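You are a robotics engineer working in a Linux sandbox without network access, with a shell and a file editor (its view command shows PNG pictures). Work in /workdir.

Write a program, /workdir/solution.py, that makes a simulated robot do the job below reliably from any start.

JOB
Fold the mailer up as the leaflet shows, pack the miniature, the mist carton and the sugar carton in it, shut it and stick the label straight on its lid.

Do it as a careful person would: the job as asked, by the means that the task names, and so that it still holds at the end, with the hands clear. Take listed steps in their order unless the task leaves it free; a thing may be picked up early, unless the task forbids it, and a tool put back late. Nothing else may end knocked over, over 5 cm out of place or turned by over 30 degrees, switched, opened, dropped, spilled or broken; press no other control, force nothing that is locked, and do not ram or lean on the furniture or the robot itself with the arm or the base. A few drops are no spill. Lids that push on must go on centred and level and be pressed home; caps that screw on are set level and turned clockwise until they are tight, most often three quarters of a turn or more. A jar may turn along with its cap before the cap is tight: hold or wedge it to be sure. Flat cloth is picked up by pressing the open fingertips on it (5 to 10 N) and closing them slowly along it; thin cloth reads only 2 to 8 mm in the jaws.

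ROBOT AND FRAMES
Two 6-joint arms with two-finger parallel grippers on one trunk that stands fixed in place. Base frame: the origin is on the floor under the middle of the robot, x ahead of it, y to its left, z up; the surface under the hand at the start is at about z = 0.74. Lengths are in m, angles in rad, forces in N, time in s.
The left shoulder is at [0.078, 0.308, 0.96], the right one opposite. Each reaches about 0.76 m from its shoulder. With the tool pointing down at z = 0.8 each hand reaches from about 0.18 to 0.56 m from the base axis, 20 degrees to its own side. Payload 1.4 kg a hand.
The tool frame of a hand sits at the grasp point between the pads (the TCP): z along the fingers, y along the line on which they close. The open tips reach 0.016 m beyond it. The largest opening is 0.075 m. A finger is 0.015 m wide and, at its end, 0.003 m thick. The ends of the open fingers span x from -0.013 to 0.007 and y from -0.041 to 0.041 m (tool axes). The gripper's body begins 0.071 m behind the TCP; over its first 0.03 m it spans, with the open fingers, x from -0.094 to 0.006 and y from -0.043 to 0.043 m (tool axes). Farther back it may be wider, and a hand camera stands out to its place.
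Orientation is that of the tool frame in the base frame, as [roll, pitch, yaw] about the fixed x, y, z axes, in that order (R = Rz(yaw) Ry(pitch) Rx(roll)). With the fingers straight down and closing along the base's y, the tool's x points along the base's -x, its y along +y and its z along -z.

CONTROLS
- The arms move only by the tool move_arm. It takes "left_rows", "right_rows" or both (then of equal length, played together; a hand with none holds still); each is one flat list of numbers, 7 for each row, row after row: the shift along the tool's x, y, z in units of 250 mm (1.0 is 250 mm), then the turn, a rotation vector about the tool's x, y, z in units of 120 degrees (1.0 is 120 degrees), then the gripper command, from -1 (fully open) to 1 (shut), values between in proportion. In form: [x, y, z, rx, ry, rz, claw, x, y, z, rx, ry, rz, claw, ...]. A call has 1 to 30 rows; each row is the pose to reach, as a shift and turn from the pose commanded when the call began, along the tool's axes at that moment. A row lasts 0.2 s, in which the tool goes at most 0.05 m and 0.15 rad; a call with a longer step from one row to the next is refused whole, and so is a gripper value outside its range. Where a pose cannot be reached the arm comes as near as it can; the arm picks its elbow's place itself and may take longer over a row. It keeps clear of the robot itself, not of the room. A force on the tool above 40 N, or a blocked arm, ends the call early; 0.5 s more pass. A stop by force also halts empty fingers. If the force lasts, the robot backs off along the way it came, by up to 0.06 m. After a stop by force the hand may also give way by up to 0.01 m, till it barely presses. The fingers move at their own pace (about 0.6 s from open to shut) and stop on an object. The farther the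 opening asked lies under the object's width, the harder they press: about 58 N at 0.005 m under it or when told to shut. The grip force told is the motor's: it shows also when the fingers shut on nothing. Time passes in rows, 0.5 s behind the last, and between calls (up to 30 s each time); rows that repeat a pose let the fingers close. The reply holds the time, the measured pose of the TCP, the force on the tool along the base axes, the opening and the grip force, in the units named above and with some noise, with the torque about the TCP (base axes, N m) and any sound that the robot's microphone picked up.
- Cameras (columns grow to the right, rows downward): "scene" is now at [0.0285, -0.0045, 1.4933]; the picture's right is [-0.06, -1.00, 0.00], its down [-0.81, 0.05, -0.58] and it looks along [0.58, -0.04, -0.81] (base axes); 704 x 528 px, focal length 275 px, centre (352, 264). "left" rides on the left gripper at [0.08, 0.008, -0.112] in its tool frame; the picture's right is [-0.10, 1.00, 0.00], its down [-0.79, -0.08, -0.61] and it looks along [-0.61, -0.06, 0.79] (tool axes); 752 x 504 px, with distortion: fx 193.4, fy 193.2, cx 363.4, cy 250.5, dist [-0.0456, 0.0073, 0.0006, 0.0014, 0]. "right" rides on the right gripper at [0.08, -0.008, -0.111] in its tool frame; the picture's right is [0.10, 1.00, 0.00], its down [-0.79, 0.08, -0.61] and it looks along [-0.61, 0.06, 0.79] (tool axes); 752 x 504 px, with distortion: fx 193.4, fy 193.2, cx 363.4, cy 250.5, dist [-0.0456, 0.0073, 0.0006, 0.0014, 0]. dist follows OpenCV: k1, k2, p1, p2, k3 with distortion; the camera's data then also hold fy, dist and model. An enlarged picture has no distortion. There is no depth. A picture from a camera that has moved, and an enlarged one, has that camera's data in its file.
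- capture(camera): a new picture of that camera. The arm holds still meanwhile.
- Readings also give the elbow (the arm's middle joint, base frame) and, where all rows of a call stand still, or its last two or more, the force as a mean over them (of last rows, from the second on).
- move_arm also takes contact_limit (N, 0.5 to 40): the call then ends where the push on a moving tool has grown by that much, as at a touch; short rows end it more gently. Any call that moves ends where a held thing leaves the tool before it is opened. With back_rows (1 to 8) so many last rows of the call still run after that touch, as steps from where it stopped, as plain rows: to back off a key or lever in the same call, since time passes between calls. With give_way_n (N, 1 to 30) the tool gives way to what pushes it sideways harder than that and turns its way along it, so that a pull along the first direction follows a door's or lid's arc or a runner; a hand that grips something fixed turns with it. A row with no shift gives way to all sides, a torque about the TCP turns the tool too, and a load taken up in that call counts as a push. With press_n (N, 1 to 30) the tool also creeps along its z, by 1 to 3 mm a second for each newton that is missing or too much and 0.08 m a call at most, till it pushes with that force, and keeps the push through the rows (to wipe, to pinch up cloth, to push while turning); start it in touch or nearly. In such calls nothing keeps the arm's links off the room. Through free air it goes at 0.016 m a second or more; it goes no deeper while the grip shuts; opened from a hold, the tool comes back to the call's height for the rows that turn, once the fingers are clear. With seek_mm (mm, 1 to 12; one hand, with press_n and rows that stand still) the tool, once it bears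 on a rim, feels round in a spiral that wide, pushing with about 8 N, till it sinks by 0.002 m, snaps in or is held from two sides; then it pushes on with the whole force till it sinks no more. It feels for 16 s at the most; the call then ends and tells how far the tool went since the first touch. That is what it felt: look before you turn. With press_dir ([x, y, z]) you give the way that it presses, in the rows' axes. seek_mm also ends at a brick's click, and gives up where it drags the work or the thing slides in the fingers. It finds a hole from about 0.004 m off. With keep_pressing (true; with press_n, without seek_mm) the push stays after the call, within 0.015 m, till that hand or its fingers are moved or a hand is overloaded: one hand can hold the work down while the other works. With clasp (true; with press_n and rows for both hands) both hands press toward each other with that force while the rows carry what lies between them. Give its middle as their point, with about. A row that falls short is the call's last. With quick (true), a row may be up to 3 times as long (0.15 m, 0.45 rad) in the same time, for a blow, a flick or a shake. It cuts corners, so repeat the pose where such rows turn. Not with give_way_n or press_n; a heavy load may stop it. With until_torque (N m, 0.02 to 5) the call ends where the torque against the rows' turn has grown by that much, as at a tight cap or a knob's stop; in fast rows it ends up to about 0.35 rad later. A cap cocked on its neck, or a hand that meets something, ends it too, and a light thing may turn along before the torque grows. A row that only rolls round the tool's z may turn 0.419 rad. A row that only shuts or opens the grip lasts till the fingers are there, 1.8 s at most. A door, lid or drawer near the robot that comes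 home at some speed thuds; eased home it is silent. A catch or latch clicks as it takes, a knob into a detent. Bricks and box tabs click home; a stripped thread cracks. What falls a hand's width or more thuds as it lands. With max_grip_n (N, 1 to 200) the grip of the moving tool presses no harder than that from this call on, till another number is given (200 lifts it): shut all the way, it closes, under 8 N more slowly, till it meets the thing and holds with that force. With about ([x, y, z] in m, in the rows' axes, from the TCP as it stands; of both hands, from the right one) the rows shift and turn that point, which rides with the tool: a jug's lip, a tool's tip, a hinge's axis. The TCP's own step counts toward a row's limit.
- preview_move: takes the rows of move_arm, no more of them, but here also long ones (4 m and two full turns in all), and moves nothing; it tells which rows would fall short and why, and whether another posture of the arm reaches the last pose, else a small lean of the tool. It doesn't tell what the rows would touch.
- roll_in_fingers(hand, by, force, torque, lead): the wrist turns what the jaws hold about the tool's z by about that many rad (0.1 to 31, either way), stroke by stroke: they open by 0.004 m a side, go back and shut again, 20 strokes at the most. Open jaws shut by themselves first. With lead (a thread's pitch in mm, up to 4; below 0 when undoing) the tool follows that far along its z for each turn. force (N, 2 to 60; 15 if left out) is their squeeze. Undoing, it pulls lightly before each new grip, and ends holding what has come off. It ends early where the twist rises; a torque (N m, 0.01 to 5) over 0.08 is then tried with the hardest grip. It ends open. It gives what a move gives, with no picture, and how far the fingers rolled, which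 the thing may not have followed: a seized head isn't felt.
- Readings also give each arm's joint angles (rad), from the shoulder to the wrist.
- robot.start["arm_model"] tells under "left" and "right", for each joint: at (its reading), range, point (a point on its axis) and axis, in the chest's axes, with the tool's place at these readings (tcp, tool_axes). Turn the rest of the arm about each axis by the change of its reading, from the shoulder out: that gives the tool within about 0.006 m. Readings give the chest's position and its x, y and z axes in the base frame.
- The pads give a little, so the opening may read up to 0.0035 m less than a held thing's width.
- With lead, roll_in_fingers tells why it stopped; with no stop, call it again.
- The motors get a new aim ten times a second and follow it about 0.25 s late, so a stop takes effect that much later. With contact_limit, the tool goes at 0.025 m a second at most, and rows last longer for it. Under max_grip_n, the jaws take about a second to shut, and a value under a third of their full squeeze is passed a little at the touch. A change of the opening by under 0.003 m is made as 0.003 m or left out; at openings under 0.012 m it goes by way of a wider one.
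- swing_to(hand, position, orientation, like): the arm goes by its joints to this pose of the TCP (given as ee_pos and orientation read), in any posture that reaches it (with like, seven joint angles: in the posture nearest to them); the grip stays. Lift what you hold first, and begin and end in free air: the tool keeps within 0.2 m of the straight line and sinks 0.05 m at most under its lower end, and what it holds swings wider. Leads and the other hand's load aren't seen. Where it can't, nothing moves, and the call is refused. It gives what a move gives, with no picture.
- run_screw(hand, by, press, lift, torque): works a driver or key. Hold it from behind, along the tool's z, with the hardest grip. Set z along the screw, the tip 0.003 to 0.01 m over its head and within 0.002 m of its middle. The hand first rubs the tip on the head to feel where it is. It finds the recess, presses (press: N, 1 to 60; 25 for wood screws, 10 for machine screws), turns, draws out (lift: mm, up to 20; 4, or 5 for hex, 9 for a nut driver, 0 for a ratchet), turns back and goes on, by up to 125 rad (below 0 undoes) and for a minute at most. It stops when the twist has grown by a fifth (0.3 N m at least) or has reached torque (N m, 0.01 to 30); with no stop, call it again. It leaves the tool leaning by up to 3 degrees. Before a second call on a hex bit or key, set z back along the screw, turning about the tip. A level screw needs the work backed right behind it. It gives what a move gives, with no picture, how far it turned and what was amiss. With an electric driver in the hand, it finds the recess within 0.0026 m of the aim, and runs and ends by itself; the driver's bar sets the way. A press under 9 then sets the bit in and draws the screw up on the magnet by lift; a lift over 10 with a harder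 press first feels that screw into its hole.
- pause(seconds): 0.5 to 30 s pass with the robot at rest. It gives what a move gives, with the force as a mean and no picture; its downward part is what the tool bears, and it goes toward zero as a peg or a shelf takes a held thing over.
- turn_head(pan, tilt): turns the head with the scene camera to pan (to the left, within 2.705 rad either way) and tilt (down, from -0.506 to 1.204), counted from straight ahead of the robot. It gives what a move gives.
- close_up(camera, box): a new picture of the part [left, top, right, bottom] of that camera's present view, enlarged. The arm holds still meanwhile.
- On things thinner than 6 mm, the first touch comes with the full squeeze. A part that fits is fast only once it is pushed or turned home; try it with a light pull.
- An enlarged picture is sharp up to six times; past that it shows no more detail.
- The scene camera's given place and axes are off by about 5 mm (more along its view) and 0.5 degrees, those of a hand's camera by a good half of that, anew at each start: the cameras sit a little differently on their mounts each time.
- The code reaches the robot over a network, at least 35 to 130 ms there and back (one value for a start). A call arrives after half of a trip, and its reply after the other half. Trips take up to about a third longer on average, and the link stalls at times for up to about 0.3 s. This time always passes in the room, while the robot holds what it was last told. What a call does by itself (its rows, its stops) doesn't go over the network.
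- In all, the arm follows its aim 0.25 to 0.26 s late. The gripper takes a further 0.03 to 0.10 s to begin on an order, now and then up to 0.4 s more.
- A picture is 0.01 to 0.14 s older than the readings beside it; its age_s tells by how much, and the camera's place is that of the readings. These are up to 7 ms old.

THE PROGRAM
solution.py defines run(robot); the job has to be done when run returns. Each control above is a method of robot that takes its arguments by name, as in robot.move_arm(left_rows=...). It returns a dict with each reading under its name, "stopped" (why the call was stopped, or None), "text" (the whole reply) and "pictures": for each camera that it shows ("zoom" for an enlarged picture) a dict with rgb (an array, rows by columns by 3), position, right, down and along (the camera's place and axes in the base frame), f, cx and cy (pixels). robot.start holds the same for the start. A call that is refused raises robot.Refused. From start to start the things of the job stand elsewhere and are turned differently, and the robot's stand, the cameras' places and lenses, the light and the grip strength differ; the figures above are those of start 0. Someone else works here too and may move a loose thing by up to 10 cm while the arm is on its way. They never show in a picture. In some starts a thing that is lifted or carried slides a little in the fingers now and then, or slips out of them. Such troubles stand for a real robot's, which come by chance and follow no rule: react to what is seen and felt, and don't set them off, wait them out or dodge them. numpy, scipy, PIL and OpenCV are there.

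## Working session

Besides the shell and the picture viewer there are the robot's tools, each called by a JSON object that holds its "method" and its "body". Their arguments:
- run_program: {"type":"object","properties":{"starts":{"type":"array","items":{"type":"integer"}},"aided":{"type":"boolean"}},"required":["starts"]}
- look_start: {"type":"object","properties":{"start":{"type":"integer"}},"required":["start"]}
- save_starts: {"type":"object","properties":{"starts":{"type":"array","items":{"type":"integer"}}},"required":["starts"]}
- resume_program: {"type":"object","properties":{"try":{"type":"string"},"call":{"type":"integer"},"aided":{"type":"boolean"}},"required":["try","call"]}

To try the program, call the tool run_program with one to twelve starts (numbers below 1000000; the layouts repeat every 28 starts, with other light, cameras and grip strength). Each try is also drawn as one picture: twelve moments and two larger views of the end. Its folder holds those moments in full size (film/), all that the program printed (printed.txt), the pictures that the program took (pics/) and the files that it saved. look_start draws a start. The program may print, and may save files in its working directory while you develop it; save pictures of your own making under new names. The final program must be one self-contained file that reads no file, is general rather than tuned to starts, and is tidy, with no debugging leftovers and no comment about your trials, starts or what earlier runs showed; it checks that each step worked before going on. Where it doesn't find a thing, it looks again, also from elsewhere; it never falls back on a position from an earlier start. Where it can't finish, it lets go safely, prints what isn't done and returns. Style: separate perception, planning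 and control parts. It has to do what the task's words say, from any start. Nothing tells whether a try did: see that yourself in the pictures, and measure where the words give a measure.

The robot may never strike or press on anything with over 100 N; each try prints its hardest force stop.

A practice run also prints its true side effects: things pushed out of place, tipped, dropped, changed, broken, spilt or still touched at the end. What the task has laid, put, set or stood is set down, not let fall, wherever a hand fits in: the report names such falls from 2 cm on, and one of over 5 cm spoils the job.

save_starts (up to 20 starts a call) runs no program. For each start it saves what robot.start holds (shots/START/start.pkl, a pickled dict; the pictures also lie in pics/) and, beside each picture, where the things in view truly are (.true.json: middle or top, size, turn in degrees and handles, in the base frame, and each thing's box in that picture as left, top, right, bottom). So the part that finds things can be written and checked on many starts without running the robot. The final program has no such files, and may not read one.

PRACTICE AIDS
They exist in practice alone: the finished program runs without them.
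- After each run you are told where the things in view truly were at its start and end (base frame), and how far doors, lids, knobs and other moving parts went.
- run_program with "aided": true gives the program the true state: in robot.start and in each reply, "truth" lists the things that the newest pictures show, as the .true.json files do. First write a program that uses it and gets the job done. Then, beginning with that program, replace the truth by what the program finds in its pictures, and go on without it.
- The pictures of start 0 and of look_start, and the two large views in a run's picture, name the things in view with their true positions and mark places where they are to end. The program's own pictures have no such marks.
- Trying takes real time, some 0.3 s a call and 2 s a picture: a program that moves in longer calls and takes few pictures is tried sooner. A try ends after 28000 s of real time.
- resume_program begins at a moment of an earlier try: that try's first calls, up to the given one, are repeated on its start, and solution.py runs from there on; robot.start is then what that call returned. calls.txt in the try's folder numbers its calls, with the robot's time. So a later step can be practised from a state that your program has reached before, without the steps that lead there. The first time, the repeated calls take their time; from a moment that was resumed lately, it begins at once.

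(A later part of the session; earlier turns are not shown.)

```bash
cd /workdir && cat src/32_hand.py src/30_rig.py
```

```text
class Hand:
    """One hand at work. It takes the right hand's poses in the mailer's frame, or its own in a given frame."""

    def __init__(self, job, name, frame=None):
        self.job, self.name, self.frame, self.rig, self.arm = job, name, frame, job.rig, job.rig.arms[name]

    def within(self, frame):
        return Hand(self.job, self.name, frame)

    def placed(self, aim):
        return aim.carried(self.frame) if self.frame else aim.of(self.name).carried(self.job.box.frame)

    @property
    def aim(self):
        if self.frame:
            return self.arm.aim.carried(self.frame.inverse())
        return self.arm.aim.carried(self.job.box.frame.inverse()).of(self.name)

    @property
    def clicks(self):
        return self.rig.clicks

    @property
    def lag(self):
        return self.arm.lag

    def go(self, *aims, speed=0.12, **options):
        self.rig.move(speed, options, **{self.name: [self.placed(aim) for aim in aims]})

    def reach(self, aim):
        """Go to an aim in free air by a way that touches nothing."""
        self.rig.move(0.2, **{self.name: self.job.obstacles(self.name).route(self.arm.aim.eased, self.placed(aim))})

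    def follow(self, aims, most, speed=0.05):
        """Go from aim to aim against what resists, pushing along the way by up to most (N) harder than planned."""
        extra, last = 0., self.arm.aim
        for aim in map(self.placed, aims):
            way, last = unit(aim.tips - last.tips), aim
            for _ in range(3):
                self.rig.move(speed, **{self.name: [aim.pushing(aim.push + extra * way)]})
                extra = np.clip(extra + 0.8 * self.arm.lacking @ way, -1., most)
                self.job.trace(self, extra, way)  # DEV
                if self.arm.lag @ way < 0.005 or extra == most:
                    break

    def feel(self, touch):
        """Touch the table, and correct the arm's model for the height that the fingertip finds."""
        self.go(touch.shifted(0.005 * UP))
        self.go(touch.pushing(-4 * UP), speed=0.03)
        self.job.note(f'felt {self.arm.lag[2] * 1000:.1f}')
        self.arm.shift(np.clip(self.arm.lag[2], -0.004, 0.004))
        self.go(touch.shifted(0.003 * UP), speed=0.04)

    def settle(self):
        self.rig.settle(self.name)

    def wait(self, seconds):
        self.rig.take(self.rig.robot.pause(seconds=seconds))

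    def park(self):
        if np.linalg.norm(self.arm.aim.tips - parked(self.name).tips) > 0.02:
            self.within(Frame()).reach(parked(self.name))

    def hover(self, aim):
        """Reach an aim just short of the mailer, and make sure that it is still there."""
        for _ in range(3):
            self.reach(aim)
            self.job.observe()
            if np.linalg.norm(self.aim.tips - aim.tips) < 0.008:
                return
        raise Trouble('the mailer does not stay in its place')

    def press(self, touch, force):
        """Hold the mailer down."""
        self.hover(touch.shifted(0.02 * UP))
        self.go(touch.shifted(0.008 * UP), touch, touch.pushing(-force * UP), speed=0.04)
        self.rig.brace = self.name

    def lift_off(self):
        self.rig.brace = None
        self.go(self.aim.eased, self.aim.eased.shifted(0.02 * UP), speed=0.06)


class StandIn(Hand):
    """Notes the aims that a motion asks of a hand instead of taking them."""

    def __init__(self, job, name):
        self.job, self.name, self.rig, self.aims = job, name, self, []

    @property
    def aim(self):
        return self.aims[-1]

    @property
    def clicks(self):
        return len(self.aims)

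    def go(self, *aims, **options):
        self.aims += aims

    def follow(self, aims, most, speed=None):
        self.aims += aims

    def idle(self, *arguments):
        """Nothing to note."""

    reach = hover = feel = go
    lag = np.zeros(3)
    settle = wait = park = idle


class Rehearsal:
    """Goes through a step's motions without the robot to find the room that they take."""

    def __init__(self, job, step, box):
        self.box, self.skew = box, job.skew
        hands = [StandIn(self, hand) for hand in HANDS]
        step.motions(*hands)
        self.demands = Demands({hand.name: [aim.of(hand.name) for aim in hand.aims] for hand in hands}, box, job.models, job.table)

    def observe(self, **expected):
        self.box = self.box.folded(**expected)
    def note(self, *a, **k): pass  # DEV
    def keep(self, *a, **k): pass  # DEV


# ----------------------------------------------------------------------------------------------
# Control
# ----------------------------------------------------------------------------------------------

FRICTION = vec(.0045, .012, .0095, .007, .0075, .006)   # how far each joint stays behind its command, rad
BACKLASH = vec(.003, .0007, .0007, .0009, .0026, .002)


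class Arm:
    """One arm's state: what it was told, and what that takes to overcome friction."""

    def __init__(self, hand, reply):
        self.hand, self.model = hand, ArmModel(hand)
        self.read(reply)
        self.lash = np.zeros(6)
        self.restart(Aim(self.reading, self.width))

    def read(self, reply):
        angles = reply[self.hand + '_orientation']
        self.reading = Frame(reply[self.hand + '_ee_pos'], Rotation.from_euler('xyz', angles).as_matrix())
        self.q = inverse(self.hand, self.reading)[0]
        self.width = reply[self.hand + '_gripper_width']
        self.force = vec(*reply[self.hand + '_contact_force'])

    def restart(self, command):
        self.command, self.goal, self.lead = command, self.q, np.zeros(6)
        self.aim = Aim(self.tool, command.width)

    @property
    def true_q(self):
        return self.q - self.lash

    @property
    def tool(self):
        return self.model.tool(self.true_q)

    @property
    def load(self):
        """The force that the fingertips put on what they touch, from how far the joints are bent."""
        bent = (inverse(self.hand, self.command.frame)[0] - self.q) / FRICTION
        return np.linalg.lstsq(levers(self.hand, self.q) / (STIFFNESS * FRICTION)[:, None], bent, rcond=None)[0]

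    @property
    def lag(self):
        """How far the fingertips are from their aim."""
        return self.aim.tips - self.tool(vec(0, 0, TIP))

    @property
    def lacking(self):
        """The further push that would bring the fingertips to their aim."""
        arms = levers(self.hand, self.q)
        return np.linalg.solve(arms.T @ (arms / STIFFNESS[:, None]), self.lag)

    @property
    def parts(self):
        return self.model.parts(self.true_q, self.width)

    def refit(self, sights):
        fit_arm(self.model, sights)
        self.aim = Aim(self.model.tool(self.goal), self.aim.width)

    def shift(self, height):
        self.model.x = self.model.x + height * np.eye(len(self.model.x))[2]
        self.aim = self.aim.shifted(height * UP)

    def advance(self, aim):
        """Carry the plan on to an aim; gives what the motors have to be told for it."""
        goal, _ = self.model.solve(aim.frame)
        joints = chain(self.hand, goal)[1]
        friction = FRICTION + vec(0, 0.019, 0, 0, 0, 0) * (np.linalg.norm(joints[4] - joints[0]) - 0.35)
        limit = np.maximum(friction, np.abs(self.lead) - np.abs(goal - self.goal))
        self.lead = np.clip(self.lead + 3 * (goal - self.goal), -limit, limit)
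        self.lash = np.clip(self.lash + (goal - self.goal), -BACKLASH, BACKLASH)
        self.goal, self.aim = goal, aim
        give = levers(self.hand, goal) @ aim.push / STIFFNESS
        return Aim(forward(self.hand, np.clip(goal + self.lead + self.lash + give, Q_LO + 0.01, Q_HI - 0.01)), aim.width)

    def rows(self, commands):
        """move_arm's rows for these commands."""
        rows, origin = [], self.command.frame.inverse()
        for command in commands:
            step = origin @ command.frame
            rows += [*(step.p / 0.25), *(logv(step.R) / np.radians(120)), np.clip(1 - 2 * command.width / OPEN, -1, 1)]
        self.command = commands[-1]
        return [float(v) for v in rows]


def cut(here, plans, shift, turn, jaw):
    """Cut the hands' lists of aims into steps of limited size; the k-th aims of both are reached together."""
    paths = {hand: [] for hand in plans}
    for k in range(max(map(len, plans.values()))):
        there = {hand: plan[k] if k < len(plan) and plan[k] else here[hand] for hand, plan in plans.items()}
        count = 1
        for hand in plans:
            step = here[hand].frame.inverse() @ there[hand].frame
            count = max(count, np.linalg.norm(step.p) / shift, np.linalg.norm(logv(step.R)) / turn,
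                        abs(there[hand].width - here[hand].width) / jaw,
                        np.linalg.norm(there[hand].push - here[hand].push) / 2.5)
        count = int(np.ceil(count - 1e-6))
        for hand in plans:
            paths[hand] += [here[hand].toward(there[hand], (i + 1) / count) for i in range(count)]
        here = there
    return paths


class Rig:
    """The robot, moved and read in the table's frame."""

    def __init__(self, robot):
        self.robot, self.reply = robot, robot.start
        self.arms = {hand: Arm(hand, robot.start) for hand in HANDS}
        self.eye_error = Frame()
        self.overview = None
        self.brace = None   # the hand that holds the mailer down and pushes against the other
        self.clicks = 0

    def take(self, reply):
        self.reply = reply
        self.clicks += 'click' in reply['text'].partition('heard')[2]
        for arm in self.arms.values():
            arm.read(reply)

    def move(self, speed=0.12, options=None, **plans):
        """Take the hands through their lists of aims. A stop drops both hands' pushes, which are taken up again."""
        for hand, other in zip(HANDS, HANDS[::-1]):
            held = self.arms[hand].aim
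            if hand == self.brace and hand not in plans:
                plans[hand] = [held.pushing(held.push * UP - aim.push * (0.5, 0.5, 0)) for aim in plans[other]]
        for _ in range(8):
            paths = cut({hand: self.arms[hand].aim for hand in plans}, plans, 0.2 * speed, min(0.12, 0.04 + 0.6 * speed), 0.026)
            for hand, path in paths.items():
                rooms = [self.arms[hand].model.solve(aim.frame)[1] for aim in path]
                if min(rooms) < 0:
                    raise Trouble(f'the {hand} hand cannot reach {np.round(path[np.argmin(rooms)].frame.p, 3)}')
            pressing = {hand: [arm.aim] for hand, arm in self.arms.items() if hand not in plans and arm.aim.push.any()}
            plans = self.play(paths, options or {})
            if not plans:
                return
            if 'left the tool' not in self.reply['stopped']:
                break
            if pressing:
                self.move(0.06, **pressing)
        raise Trouble(f"a move was stopped ({self.reply['stopped']})")

    def play(self, paths, options):
        """Send the rows for these paths; gives what a stop has left of them."""
        commands = {hand: [self.arms[hand].advance(aim) for aim in path] for hand, path in paths.items()}
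        commands = cut({hand: self.arms[hand].command for hand in paths}, commands, 0.049, 0.148, OPEN)
        count = len(next(iter(commands.values())))
        for first in range(0, count, 30):
            told = {hand: self.arms[hand].command for hand in paths}
            rows = {hand + '_rows': self.arms[hand].rows(part[first:first + 30]) for hand, part in commands.items()}
            verdict = self.robot.preview_move(**rows)['text']
            if 'fall short' in verdict:
                for hand in paths:
                    self.arms[hand].restart(told[hand])
                raise Trouble(verdict)
            self.take(self.robot.move_arm(**rows, **options))
            if self.reply['stopped']:
                row = re.search(r'row (\d+)', self.reply['stopped'])
                done = min(first + (int(row[1]) - 1 if row else 0), count - 1)
                for hand, arm in self.arms.items():
                    arm.restart(Aim(arm.reading, (commands[hand][done] if hand in paths else arm.command).width))
                return {hand: path[done * len(path) // count:] for hand, path in paths.items()}
        return None

    def settle(self, *hands, tolerance=0.0012, tries=2):
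        """Take out what friction has left between a free hand and its aim."""
        for _ in range(tries):
            off = [h for h in hands if np.linalg.norm(self.arms[h].tool.p - self.arms[h].aim.frame.p) > tolerance]
            if not off:
                return
            for hand in off:
                arm = self.arms[hand]
                error = arm.goal - arm.true_q
                reverse = (error * arm.lead < 0) & (np.abs(error) > 0.002)
                arm.lead = np.where(reverse, np.sign(error) * 0.85 * FRICTION, arm.lead + error)
            self.play({hand: [self.arms[hand].aim] for hand in off}, {})

    def look(self, point=None, size=None):
        """A picture from the head camera: all of it, or enlarged to show size (m, top to bottom) round a point."""
        if point is None:
            view = self.overview = View(self.robot.capture(camera='scene')['pictures']['scene'])
        else:
            whole = self.overview
            radius = max(size / 2 * whole.f[0] / ((point - whole.frame.p) @ whole.frame.R[:, 2]), 30) * vec(4 / 3, 1)
            radius = np.minimum(radius, whole.size / 2)
            middle = np.clip(whole.project(point), radius, whole.size - radius)
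            box = [int(round(v)) for v in (*(middle - radius), *(middle + radius))]
            view = View(self.robot.close_up(camera='scene', box=box)['pictures']['zoom'])
        view.frame = self.eye_error @ view.frame
        return view

    def hand_view(self, hand):
        """A picture from a hand's camera, and that camera's mount on the tool."""
        arm = self.arms[hand]
        view = View(self.robot.capture(camera=hand)['pictures'][hand])
        mount = arm.reading.inverse() @ view.frame
        view.frame = arm.model.camera(arm.true_q, mount)
        return view, mount
```

```bash
cd /workdir && cat src/20_poses.py src/40_fold.py
```

```text
# ----------------------------------------------------------------------------------------------
# Planning: poses. All are written for the right hand in the mailer's frame (mm, degrees); the
# left hand takes their mirror image.
# ----------------------------------------------------------------------------------------------

class Aim:
    """A tool frame to be reached, the jaws' opening there and the force to put on what it touches."""

    def __init__(self, frame, width, push=(0, 0, 0)):
        self.frame, self.width, self.push = frame, width, np.array(push, float)

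    @property
    def tips(self):
        return self.frame(vec(0, 0, TIP))

    def toward(self, other, s):
        a, b = self.frame, other.frame
        frame = Frame(a.p + s * (b.p - a.p), a.R @ rotv(s * logv(a.R.T @ b.R)))
        return Aim(frame, self.width + s * (other.width - self.width), self.push + s * (other.push - self.push))

    def carried(self, frame):
        return Aim(frame @ self.frame, self.width, frame.R @ self.push)

    def pushing(self, push):
        return Aim(self.frame, self.width, push)

    def shifted(self, shift):
        return Aim(Frame(self.frame.p + shift, self.frame.R), self.width, self.push)

    def tilted(self, degrees):
        """Turned about the x axis through the fingertips."""
        return self.carried(Frame(self.tips, rx(degrees)) @ Frame(-self.tips)).pushing(self.push)

    @property
    def eased(self):
        return Aim(self.frame, self.width)

    def backed(self, distance):
        """Drawn back along the fingers (mm)."""
        return self.shifted(-distance / 1000 * self.frame.R[:, 2])

    def opened(self, width):
        return Aim(self.frame, width / 1000, self.push)

    def of(self, hand):
        """The same for either hand: the left one takes the mirror image."""
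        if hand == 'right':
            return self
        flip = vec(-1, 1, 1)
        return Aim(Frame(flip * self.frame.p, flip[:, None] * self.frame.R * vec(1, -1, 1)), self.width, flip * self.push)


def steps(first, last, step):
    """Values from behind first up to last, about step apart."""
    return np.linspace(first, last, int(np.ceil(abs(last - first) / step)) + 1)[1:]


def pose(at, lean=(0, 0), camera=90, width=0., push=(0, 0, 0), finger=None):
    """Fingertips at a place, pointing down with a lean (inward, backward).

    camera: where the hand's camera stands, from outward (0) over the front (90) to inward (180).
    finger: if given, the place is that of the fingertip which lies this way."""
    z = unit([-np.tan(np.radians(lean[0])), np.tan(np.radians(lean[1])), -1])
    y = unit(np.cross(z, [cos(camera), -sin(camera), 0]))
    R = np.array([np.cross(y, z), y, z]).T
    aside = 0 if finger is None else np.sign(y @ finger) * (width / 2 + 1.5) / 1000
    return Aim(Frame(mm(*at) - R @ vec(0, aside, TIP), R), width / 1000, push)


def on(panel, point, **angles):
    """Where a point of the flat blank gets to when creases are folded."""
    return Mailer(Frame(), angles).place(panel)(mm(*point)) * 1000


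def turning(panel, first, last):
    """What carries a thing along with a wall from one angle to another."""
    return Mailer(Frame(), {panel: last}).place(panel) @ Mailer(Frame(), {panel: first}).place(panel).inverse()


class Sweep:
    """One open finger that takes a flat panel by its edge and swings it over its crease."""

    def __init__(self, name, crease, way, length, torque, lean, camera, width):
        self.name, self.crease, self.way, self.length, self.torque = name, vec(*crease, 1.5), way, length, torque
        self.lean, self.camera, self.width = lean, camera, width
        self.tilt = abs(vec(*lean, 0) @ way)

    def depth(self, angle):
        """How far the fingertip can overlap the edge at that angle without touching the table."""
        return min(12., (self.length * sin(angle) - 2.2 - 6 * sin(sum(self.lean) - self.tilt)) / cos(self.tilt))

    def at(self, angle, overlap, squeeze=0., press=1., clear=0., up=0.):
        """The fingertip overlaps the edge, squeezes toward the crease (N) and pushes press times what the crease takes."""
        along, across = self.way * cos(angle) + UP * sin(angle), UP * cos(angle) - self.way * sin(angle)
        if angle + self.tilt < 90:
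            shaft, face = self.way * sin(self.tilt) + UP * cos(self.tilt), self.way * cos(self.tilt) - UP * sin(self.tilt)
            lever, place = self.length, self.length * along - 1.5 * across - overlap * shaft + 1.5 * face
        else:
            lever, place = self.length - overlap, (self.length - overlap) * along - 3 * across
        push = press * self.torque / lever * across - squeeze * along
        return pose(self.crease + place + clear * self.way + up * UP, self.lean, self.camera, self.width, push, self.way)


FRONT_EAR_EDGE = Sweep('front ear', (90, -76), OUT, 42, 50, (8, 0), 90, 40)
BACK_EAR_EDGE = Sweep('back ear', (90, 76), OUT, 42, 50, (8, 0), 90, 40)
BACK_EAR = Sweep('back ear', (90, 76), OUT, 42, 50, (28, 0), 90, 30)
FRONT_WALL = Sweep('front', (45, -46.5), -BACK, 66.5, 170, (25, 30), 0, 30)


def under_front_ear(x=120, z=0.5, width=30):
    return pose((x, -80, z), (55, 0), 90, width, finger=-UP)


def on_front_ear(angle, width=0, up=0, wall=90):
    return pose(on('front earR', (115, -88.5, 1.5), front=wall, **{'front earR': angle}) + up * UP, (0, 0), min(180 - angle, 160), width)


def on_front_wall(z=42, width=0, down=0, y=-46.5):
    return pose((55, y, z), (25, 0), 0, width, -down * UP)


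def on_box_front(width=0, up=0, down=0):
    return pose((45 + 0.3 * up, -46.5, 46 + up), (42, 0), 0, width, -down * UP)


def on_back_ear(wall, lean, width=0, up=0, down=0):
    grip = on('back earR', (121, 88.5, 1.5), back=wall, **{'back earR': 90})
    return pose(grip + 13 * vec(0, sin(lean), -cos(lean)) + up * UP, (0, lean), 90, width, -down * UP)


def against_lid(angle, clear=0):
    return pose(on('flap', (10, 245, 6 + clear), back=90, lid=angle), (45, 15 - angle / 3), 20, push=(clear == 0) * vec(0, cos(angle), sin(angle)))


def under_side(x, z):
    return pose((x, 5, z), (50, 0))


def behind_side(angle):
    """The inner fingertip behind the side's flat strip, which stands at that angle."""
    lean = np.interp(angle, (30, 90), (50, 30)), np.interp(angle, (0, 90), (0, 15))
    return pose(on('outerR', (205, -5, -2), outerR=angle), lean, 90, np.interp(angle, (45, 90), (0, 58)), vec(-sin(angle), 0, cos(angle)), -OUT)


def over_side(angle):
    """The inner fingertip on the inner wall, rolled over by that angle, the other behind the outer wall."""
    place = on('innerR', (212, -5, -1.5), outerR=90, topR=angle / 2, innerR=angle / 2) - np.interp(angle, (105, 160), (0, 8)) * UP
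    lean = np.interp(angle, (0, 90, 150), (30, 20, 0)), np.interp(angle, (0, 25), (15, 20))
    width = np.interp(angle, (90, 120, 150, 170), (58, 50, 35, 20))
    return pose(place, lean, 90, width, 1.2 * vec(-cos(angle), 0, -sin(angle)) * (angle < 100) - 1.5 * UP * (angle >= 100), -OUT)


def astride_side(width, z=14, push=(0, 0, 0), y=-5):
    return pose((90, y, z), (0, 20), 90, width, push)


def behind_wing(angle, lid, clear=0., press=1.):
    """The front fingertip on the wing's outer face; from 100 degrees on, the rear one closes in behind the lid."""
    place = on('wingR', (124, 163, -2 - clear), back=90, lid=lid, wingR=angle)
    width = min(70, 42 * sin(angle) + 2 + np.interp(angle, (100, 140, 170), (20, 3, -1.5))) if angle > 90 else 70
    push = press * (angle < 125) * 1.3 * vec(-sin(angle), -cos(angle), 0)
    return pose(place, (58, 0), 0, width, push, -BACK).tilted(-8)


def on_flap(angle, lid, width=0., clear=0., skew=0.):
    """The jaws round the flap's corner."""
    place = on('flap', (50 + 0.77 * clear, 230 + 0.64 * clear, 1.5), back=90, lid=lid, flap=angle)
    return pose(place, (50, 0), 0, width).tilted(lid + angle + skew)


def on_side_top(x, up=0, down=0):
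    return pose((x, -5, 74 + up), (54, 0), 0, 36, -down * UP)


def over_flap(flap, lid, clear=0.):
    """The front fingertip on the flap's outer face, the rear one closing in on the lid."""
    lean = np.interp(lid, (-20, 42), (24, 6))
    front = on('flap', (25, 241, -1.5 - clear), back=90, lid=lid, flap=flap)
    across, outer = vec(0, cos(lean), sin(lean)), vec(0, cos(lid), sin(lid))
    span = (on('lid', (25, 150, -1.5), back=90, lid=lid) - front) @ outer / (across @ outer)
    normal = np.clip((flap - 55) / 40, 0, 1) * 4 * (clear == 0)
    along = (np.clip((lid + 20) / 40, 0, 1) * 150 * (clear == 0) - normal * (38 + 90 * cos(flap))) / (90 * sin(flap))
    push = normal * -vec(0, cos(lid + flap), sin(lid + flap)) + along * vec(0, -sin(lid + flap), cos(lid + flap))
    return pose(front, (12, lean), 0, min(72, span - 3 + np.interp(flap, (85, 114), (12, 0))), push, -BACK)


def on_lid(lid, lean, width, force, back=0.):
    """The rear fingertip on the lid."""
    place = on('lid', (25, 163, -1), back=90, lid=lid)
    return pose(place, (12, lean), 0, width, back * BACK - force * UP, BACK)


def fingertip(place, lean=(0, 0), camera=90):
    """The shut fingertips on flat card."""
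    return pose((*place, 3), lean, camera)


def round_carton(size, lean, width, up=0.):
    """The jaws across a carton, in its frame."""
    return pose((0, 0, max(1000 * size[2] - 10, 6) + up), (lean, 0), 0, width)


def at_label(y, z, tilt, width, skew):
    """The lower fingertip of the right hand, which comes from the label's free end."""
    return pose(vec(0, y, z) + width / 2 * vec(0, cos(tilt), sin(tilt)), (skew, 0), 180, width).tilted(tilt)


def on_shut_lid(x, y, up=0., down=0.):
    return pose((x, y, 70 + up), (35, -15), 0, 0, -down * UP)


def touches(box):
    """Ways in which a hand can press on the mailer to drag it: on flat card, on a side wall or on the shut lid."""
    def ways(spots, cameras, leans):
        return [pose(spot, (lean * cos(camera), lean * sin(camera)), camera) for spot, camera, lean in product(spots, cameras, leans)]

    if box.angles['lid'] > 75:
        return ways([(72, 0, 70)], (-40, 0, 40), (25, 40))
    on_walls = [on_side_top(86)] + ways([(88, -5, 71)], (-40, 0, 40), (25, 40))
    if box.angles['innerR'] > 60:
        return on_walls
    if box.angles['innerL'] > 60:
        return on_walls + ways([(150, 0, 3), (200, 0, 3)], range(0, 360, 45), (0, 25))
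    spots = [(-200, 0), (-130, 0), (0, 0), (130, 0), (200, 0), (0, 170), (0, 235), (-110, 165), (110, 165)]
    return ways([(*spot, 3) for spot in spots], range(0, 360, 45), (0, 25))


# ----------------------------------------------------------------------------------------------
# Control: the motions of folding
# ----------------------------------------------------------------------------------------------

def lift_edge(hand, panel):
    """Bend a flat panel up a little by the friction of a fingertip on its edge, so that a finger gets under it."""
    start = panel.at(0, -0.4, press=0, clear=7)
    for squeeze in (7., 8.5, 8.5):
        hand.reach(start.shifted(0.025 * UP))
        hand.feel(start)
        edge = [panel.at(0, -0.4, force, 0) for force in (0, 1, squeeze)]
        hand.go(start, *(aim.pushing(aim.push - 2 * UP) for aim in edge), speed=0.02)
        hand.job.note('edge', hand)
        hand.go(*(panel.at(angle, -0.4, squeeze) for angle in steps(0, 36, 3)), speed=0.02)
        hand.job.note('lifted', hand)
        slipped = np.linalg.norm(hand.lag[:2]) > 0.015
        hand.go(panel.at(36, -0.4, press=0), panel.at(36, 0, press=0, clear=25), speed=0.04)
        if not slipped:
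            return
        hand.job.observe()
        if hand.job.box.angles[panel.name + hand.name[0].upper()] > 6:
            return
    raise Trouble('the fingertip slips off an ear')


def swing_over(hand, panel, first, last, most):
    """Get a finger behind a panel that stands at an angle, swing it over its crease and let it spring back."""
    depth = panel.depth(first)
    hand.reach(panel.at(first, depth, press=0, clear=15, up=12))
    hand.go(panel.at(first, depth, press=0, clear=15), speed=0.06)
    hand.settle()
    hand.go(panel.at(first, depth, press=0), panel.at(first, depth, 3), speed=0.04)
    hand.job.note('behind', hand)
    hand.follow([panel.at(angle, np.interp(angle, (first, first + 40), (depth, 14)), np.interp(angle, (20, 60), (3, 0)))
                 for angle in steps(first, last, 12)], most)
    hand.job.note('over', hand)
    hand.wait(6)
    hand.go(*(panel.at(angle, 14, press=0) for angle in steps(last, 70, 12)), speed=0.08)
    hand.go(hand.aim.shifted((10 * panel.way + 45 * UP) / 1000))
    hand.park()


def fold_back_ear(hand, holder):
    holder.press(fingertip((35, 76), (20, 0)), 22)
    angle = hand.job.box.angles['back ear' + hand.name[0].upper()]
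    if angle < 8:
        lift_edge(hand, BACK_EAR_EDGE)
    swing_over(hand, BACK_EAR, max(angle, 12), 165, 6)
    holder.lift_off()


def tilt_front_wall(hand):
    """Raise the wall a little by its ear."""
    if hand.job.box.angles['front ear' + hand.name[0].upper()] < 12:
        lift_edge(hand, FRONT_EAR_EDGE)
        hand.job.note('ear set', hand)
    hand.reach(under_front_ear(150, 30))
    hand.feel(under_front_ear(150, 1.1))
    hand.go(under_front_ear(142, 2.5), under_front_ear(120, 2.5), speed=0.04)
    hand.job.note('under', hand)
    if np.linalg.norm(hand.lag) > 0.007:
        raise Trouble('the finger does not get under the ear')
    clamp = pose(on('front earR', (108, -80, 1.5), **{'front earR': 35}), (55, 0))
    hand.go(clamp.opened(12), clamp, clamp, speed=0.05)
    hand.go(*(clamp.carried(turning('front', 0, a)) for a in steps(0, 33, 6)), speed=0.05)
    hand.job.note('33', hand)
    hand.wait(3)
    loose = clamp.carried(turning('front', 0, 15)).opened(30)
    hand.go(clamp.carried(turning('front', 0, 15)), loose, loose.shifted(mm(45, 0, 35)), speed=0.08)
    hand.job.note('wall set', hand)


def fold_front_wall(hand, holder):
    holder.press(fingertip((45, 20), (22, 0)), 22)
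    angle = hand.job.box.angles['front']
    if angle < 8:
        tilt_front_wall(hand)
    swing_over(hand, FRONT_WALL, max(angle, 12), 155, 10)
    holder.lift_off()


def fold_front_ear(hand, holder):
    holder.press(fingertip((140, 0), (5, 0)), 15)
    hand.reach(on_front_ear(0, 44, 55, 85))
    hand.go(on_front_ear(0, 44, 0, 85))
    hand.go(on_front_ear(0, 10, 0, 87), on_front_ear(20), speed=0.06)
    hand.go(*(on_front_ear(a) for a in steps(20, 162, 10)), speed=0.1)
    hand.job.note('162', hand)
    hand.wait(8)
    hand.go(*(on_front_ear(a) for a in steps(162, 90, 15)), on_front_ear(90, 25), on_front_ear(90, 25, 55))
    hand.park()
    holder.lift_off()


def raise_back_wall(hand, holder):
    """Turn the wall up by its ear, in strokes; the hand ends holding it there and pressing the mailer down."""
    holder.hover(on_front_wall(90, 44, y=-50))
    holder.go(on_front_wall(width=44, y=-50))
    holder.go(on_front_wall(width=10), on_front_wall(), on_front_wall(), on_front_wall(down=12), speed=0.05)
    hand.job.observe(front=90)
    hand.reach(on_back_ear(0, 0, 30, 40))
    hand.go(on_back_ear(0, 0, 30))
    wall = 0
    for turn in (60, 58, None):
        hand.go(on_back_ear(wall, 0, 12), on_back_ear(wall, 0), on_back_ear(wall, 0), speed=0.05)
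        hand.go(*(on_back_ear(wall + a, a) for a in steps(0, turn or 94 - wall, 6)), speed=0.08)
        hand.job.note('turned', hand)
        if turn:
            hand.wait(4)
            rest = 0.6 * (wall + turn - 11)
            hand.go(*(on_back_ear(wall + a, a) for a in steps(turn, rest - wall, 8)), on_back_ear(rest, rest - wall, 14), on_back_ear(rest, 0, 14))
            wall = rest
            hand.job.note(f'rest {rest}', hand)
    hand.go(hand.aim.pushing(-20 * UP), speed=0.04)
    holder.go(on_front_wall(), on_front_wall(width=40), speed=0.06)
    holder.go(on_front_wall(90, 40))


def bend_lid_back(hand):
    hand.reach(against_lid(0, 30))
    hand.go(against_lid(0, 4), *(against_lid(a) for a in steps(0, -50, 8)), speed=0.08)
    hand.job.note('lid back', hand)
    hand.wait(3)
    hand.go(*(against_lid(a, 5) for a in steps(-50, -10, 10)), against_lid(0, 25))


def get_under_side(hand, holder, lift):
    """The holder tips the mailer up while the fingers go under the side's flat strip."""
    held = holder.aim
    hand.reach(under_side(255, 50))
    holder.go(held.eased, held.eased.shifted(lift / 1000 * UP), speed=0.06)
    hand.job.note('raised', holder)
    hand.go(under_side(255, 8))
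    hand.go(under_side(215, 8), under_side(212, 30), speed=0.05)
    holder.go(held.eased, held, speed=0.06)


def roll_side(hand):
    """Raise the outer wall, roll the inner one over the ears and press it down till its tab clicks."""
    hand.go(*(behind_side(a) for a in steps(15, 90, 8)), speed=0.08)
    hand.job.note('90', hand)
    hand.go(*(over_side(a) for a in steps(0, 90, 15)), speed=0.05)
    clicks = hand.clicks
    hand.go(*(over_side(a) for a in (105, 120, 135, 150, 160, 170)), speed=0.05)
    hand.job.note(170, hand)
    for width in (7.2, 6.2, 7.8, 5):
        hand.go(astride_side(18, 25), astride_side(18, 38), astride_side(width, 38), astride_side(width, 38), speed=0.04)
        for jaws, z, force in ((width, 30, 12), (width, 20, 21), (12, 20, 21)):
            if hand.clicks == clicks:
                hand.go(astride_side(jaws, z, -force * UP), speed=0.04)
                hand.job.note(force, hand)
        hand.go(astride_side(1000 * hand.aim.width, 25), speed=0.06)
        if hand.clicks > clicks:
            return
    raise Trouble('a side wall does not click home')


def leave_side(hand):
    hand.go(astride_side(20, 36, y=-10), speed=0.06)
    hand.go(astride_side(20, 90, y=-25))
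    hand.park()


def fold_first_side(hand, holder):
    raise_back_wall(holder, hand)
    hand.job.observe(back=90)
    bend_lid_back(hand)
    hand.job.observe(lid=-25)
    get_under_side(hand, holder, 42)
    hand.job.observe(outerL=15)
    roll_side(hand)
    loose = holder.aim.eased.opened(16)
    holder.go(holder.aim.eased, loose, speed=0.05)
    holder.go(loose.shifted(mm(0, -40, 60)))
    hand.job.box = hand.job.box.folded(outerL=90, topL=90, innerL=90)
    holder.park()
    leave_side(hand)


def fold_second_side(hand, holder):
    holder.hover(astride_side(24, 90, y=-25))
    holder.go(astride_side(24, 36, y=-15))
    holder.go(astride_side(0, 36, y=-15), astride_side(0, 36, y=-15), astride_side(0, 36, -10 * UP, y=-15), speed=0.05, max_grip_n=200)
    get_under_side(hand, holder, 35)
    hand.job.observe(outerR=15)
    roll_side(hand)
    hand.job.box = hand.job.box.folded(outerR=90, topR=90, innerR=90)
    leave_side(hand)
    holder.go(holder.aim.eased, speed=0.06)
    leave_side(holder)


def grip_box(hand):
    hand.hover(on_box_front(30, 45))
    hand.go(on_box_front(30))
    hand.go(on_box_front(10), on_box_front(), on_box_front(), on_box_front(down=10), speed=0.06, max_grip_n=200)
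    hand.job.observe()


def release_box(hand):
    hand.go(on_box_front(), on_box_front(24), speed=0.06)
    hand.go(on_box_front(24, 45))


def fold_wing(hand, holder):
    grip_box(holder)
    lid = hand.job.box.angles['lid']
    start = behind_wing(0, lid, 12, 0)
    hand.reach(start.shifted(mm(45, 0, 40)))
    hand.go(start)
    hand.go(*(behind_wing(a, np.interp(a, (0, 45), (lid, -8))) for a in steps(0, 172, 10)), speed=0.07)
    hand.job.note(172, hand)
    hand.wait(4)
    hand.go(*(behind_wing(a, -12, 4, 0) for a in steps(172, 80, 15)), speed=0.08)
    hand.go(hand.aim.shifted(mm(50, 0, 20)))
    hand.job.observe(**{'wing' + hand.name[0].upper(): 100})
    hand.park()
    release_box(holder)


def fold_flap(hand, holder):
    grip_box(holder)
    lid = hand.job.box.angles['lid']
    hand.reach(on_flap(0, lid, 60, 60, -lid))
    hand.go(on_flap(0, lid, 60, 0, -lid))
    hand.go(on_flap(10, -10, 30), on_flap(10, -10), on_flap(10, -10), speed=0.06)
    hand.go(*(on_flap(a, np.interp(a, (10, 100), (-10, -28))) for a in steps(10, 100, 8)), speed=0.08)
    hand.job.note('folded', hand)
    hand.wait(4)
    hand.go(*(on_flap(a, -22) for a in steps(100, 58, 10)), on_flap(58, -22, 40), on_flap(58, -22, 40, 60))
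    hand.job.observe(flap=55)
    hand.park()
    release_box(holder)


def shut_lid(hand, holder):
    """Pinch the flap in while the lid comes down, so that it goes behind the front wall; then press the lid home."""
    holder.hover(on_side_top(86, 30))
    holder.go(on_side_top(86, 6), speed=0.06)
    holder.settle()
    holder.go(on_side_top(86, 0, 3), on_side_top(86, 0, 13), speed=0.04)
    hand.job.observe()
    start = over_flap(55, -20, 10).opened(72)
    hand.reach(start.shifted(mm(30, 0, 40)))
    hand.go(start)
    hand.go(*(over_flap(flap, lid) for lid, flap in ((-20, 55), (-10, 66), (0, 80), (12, 95), (24, 107), (34, 114), (42, 117))), speed=0.06)
    hand.job.note('pinched', hand)
    hand.follow([on_lid(lid, lean, 43, 5, 3.5) for lid, lean in ((46, 10), (51, 15), (56, 19), (61, 22))], 4)
    hand.job.note('61', hand)
    hand.follow([on_lid(63, 12, 58, 6), on_lid(68, 12, 64, 6)], 4)
    hand.job.note('68', hand)
    holder.go(on_side_top(86), on_side_top(116, 30), speed=0.06)
    hand.follow([on_lid(lid, 12, 68, 7) for lid in (76, 83, 90)], 5)
    hand.go(on_lid(90, 12, 68, 12), on_lid(90, 12, 68, 20), speed=0.04)
    hand.job.note('home', hand)
    hand.lift_off()
    hand.job.box = hand.job.box.folded(lid=90, flap=90, wingL=90, wingR=90)


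def slide(job, target):
    """Drag the mailer toward another place with both hands pressing on it."""
    here, path = job.box.frame, slide_path(job.box, target, job.table)
    grip, count = slide_grip({hand: job.obstacles(hand) for hand in HANDS}, touches(job.box), path)
    for hand in job.hands:
        hand.hover(grip[hand.name].of(hand.name).shifted(0.02 * UP))
    if np.linalg.norm(job.box.frame.p - here.p) < 0.008:
        plans = {}
        for hand, touch in grip.items():
            aims = [touch.carried(path[k]) for k in range(count)]
            drags = [DRAG * (b.tips - a.tips) / max(np.linalg.norm(b.tips - a.tips), 0.003) for a, b in zip(aims, aims[1:])]
            plans[hand] = [aims[0].shifted(0.006 * UP), aims[0], aims[0].pushing(-WEIGHT * UP), aims[0].pushing(drags[0] - WEIGHT * UP)]
            plans[hand] += [aim.pushing(drag - WEIGHT * UP) for aim, drag in zip(aims[1:], drags)]
        job.rig.move(0.04, **{hand: plan[:3] for hand, plan in plans.items()})
        job.rig.move(0.025, **{hand: plan[3:] for hand, plan in plans.items()})
        arms = job.rig.arms
        for _ in range(2):
            job.rig.move(0.025, **{hand: [arm.aim.pushing(arm.aim.push + np.clip(arm.lacking, -2, 2) * (1, 1, 0))] for hand, arm in arms.items()})
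        job.box = Mailer(path[count - 1], job.box.angles)
        job.rig.move(0.06, **{hand: [arm.aim.pushing(-WEIGHT * UP), arm.aim.eased, arm.aim.eased.shifted(0.025 * UP)] for hand, arm in arms.items()})
        job.note(f'slid {count}/{len(path.p)} to {job.box.frame.p[:2].round(3)} {job.box.frame.yaw:.0f}')
    job.stand_back()
    job.observe()
```

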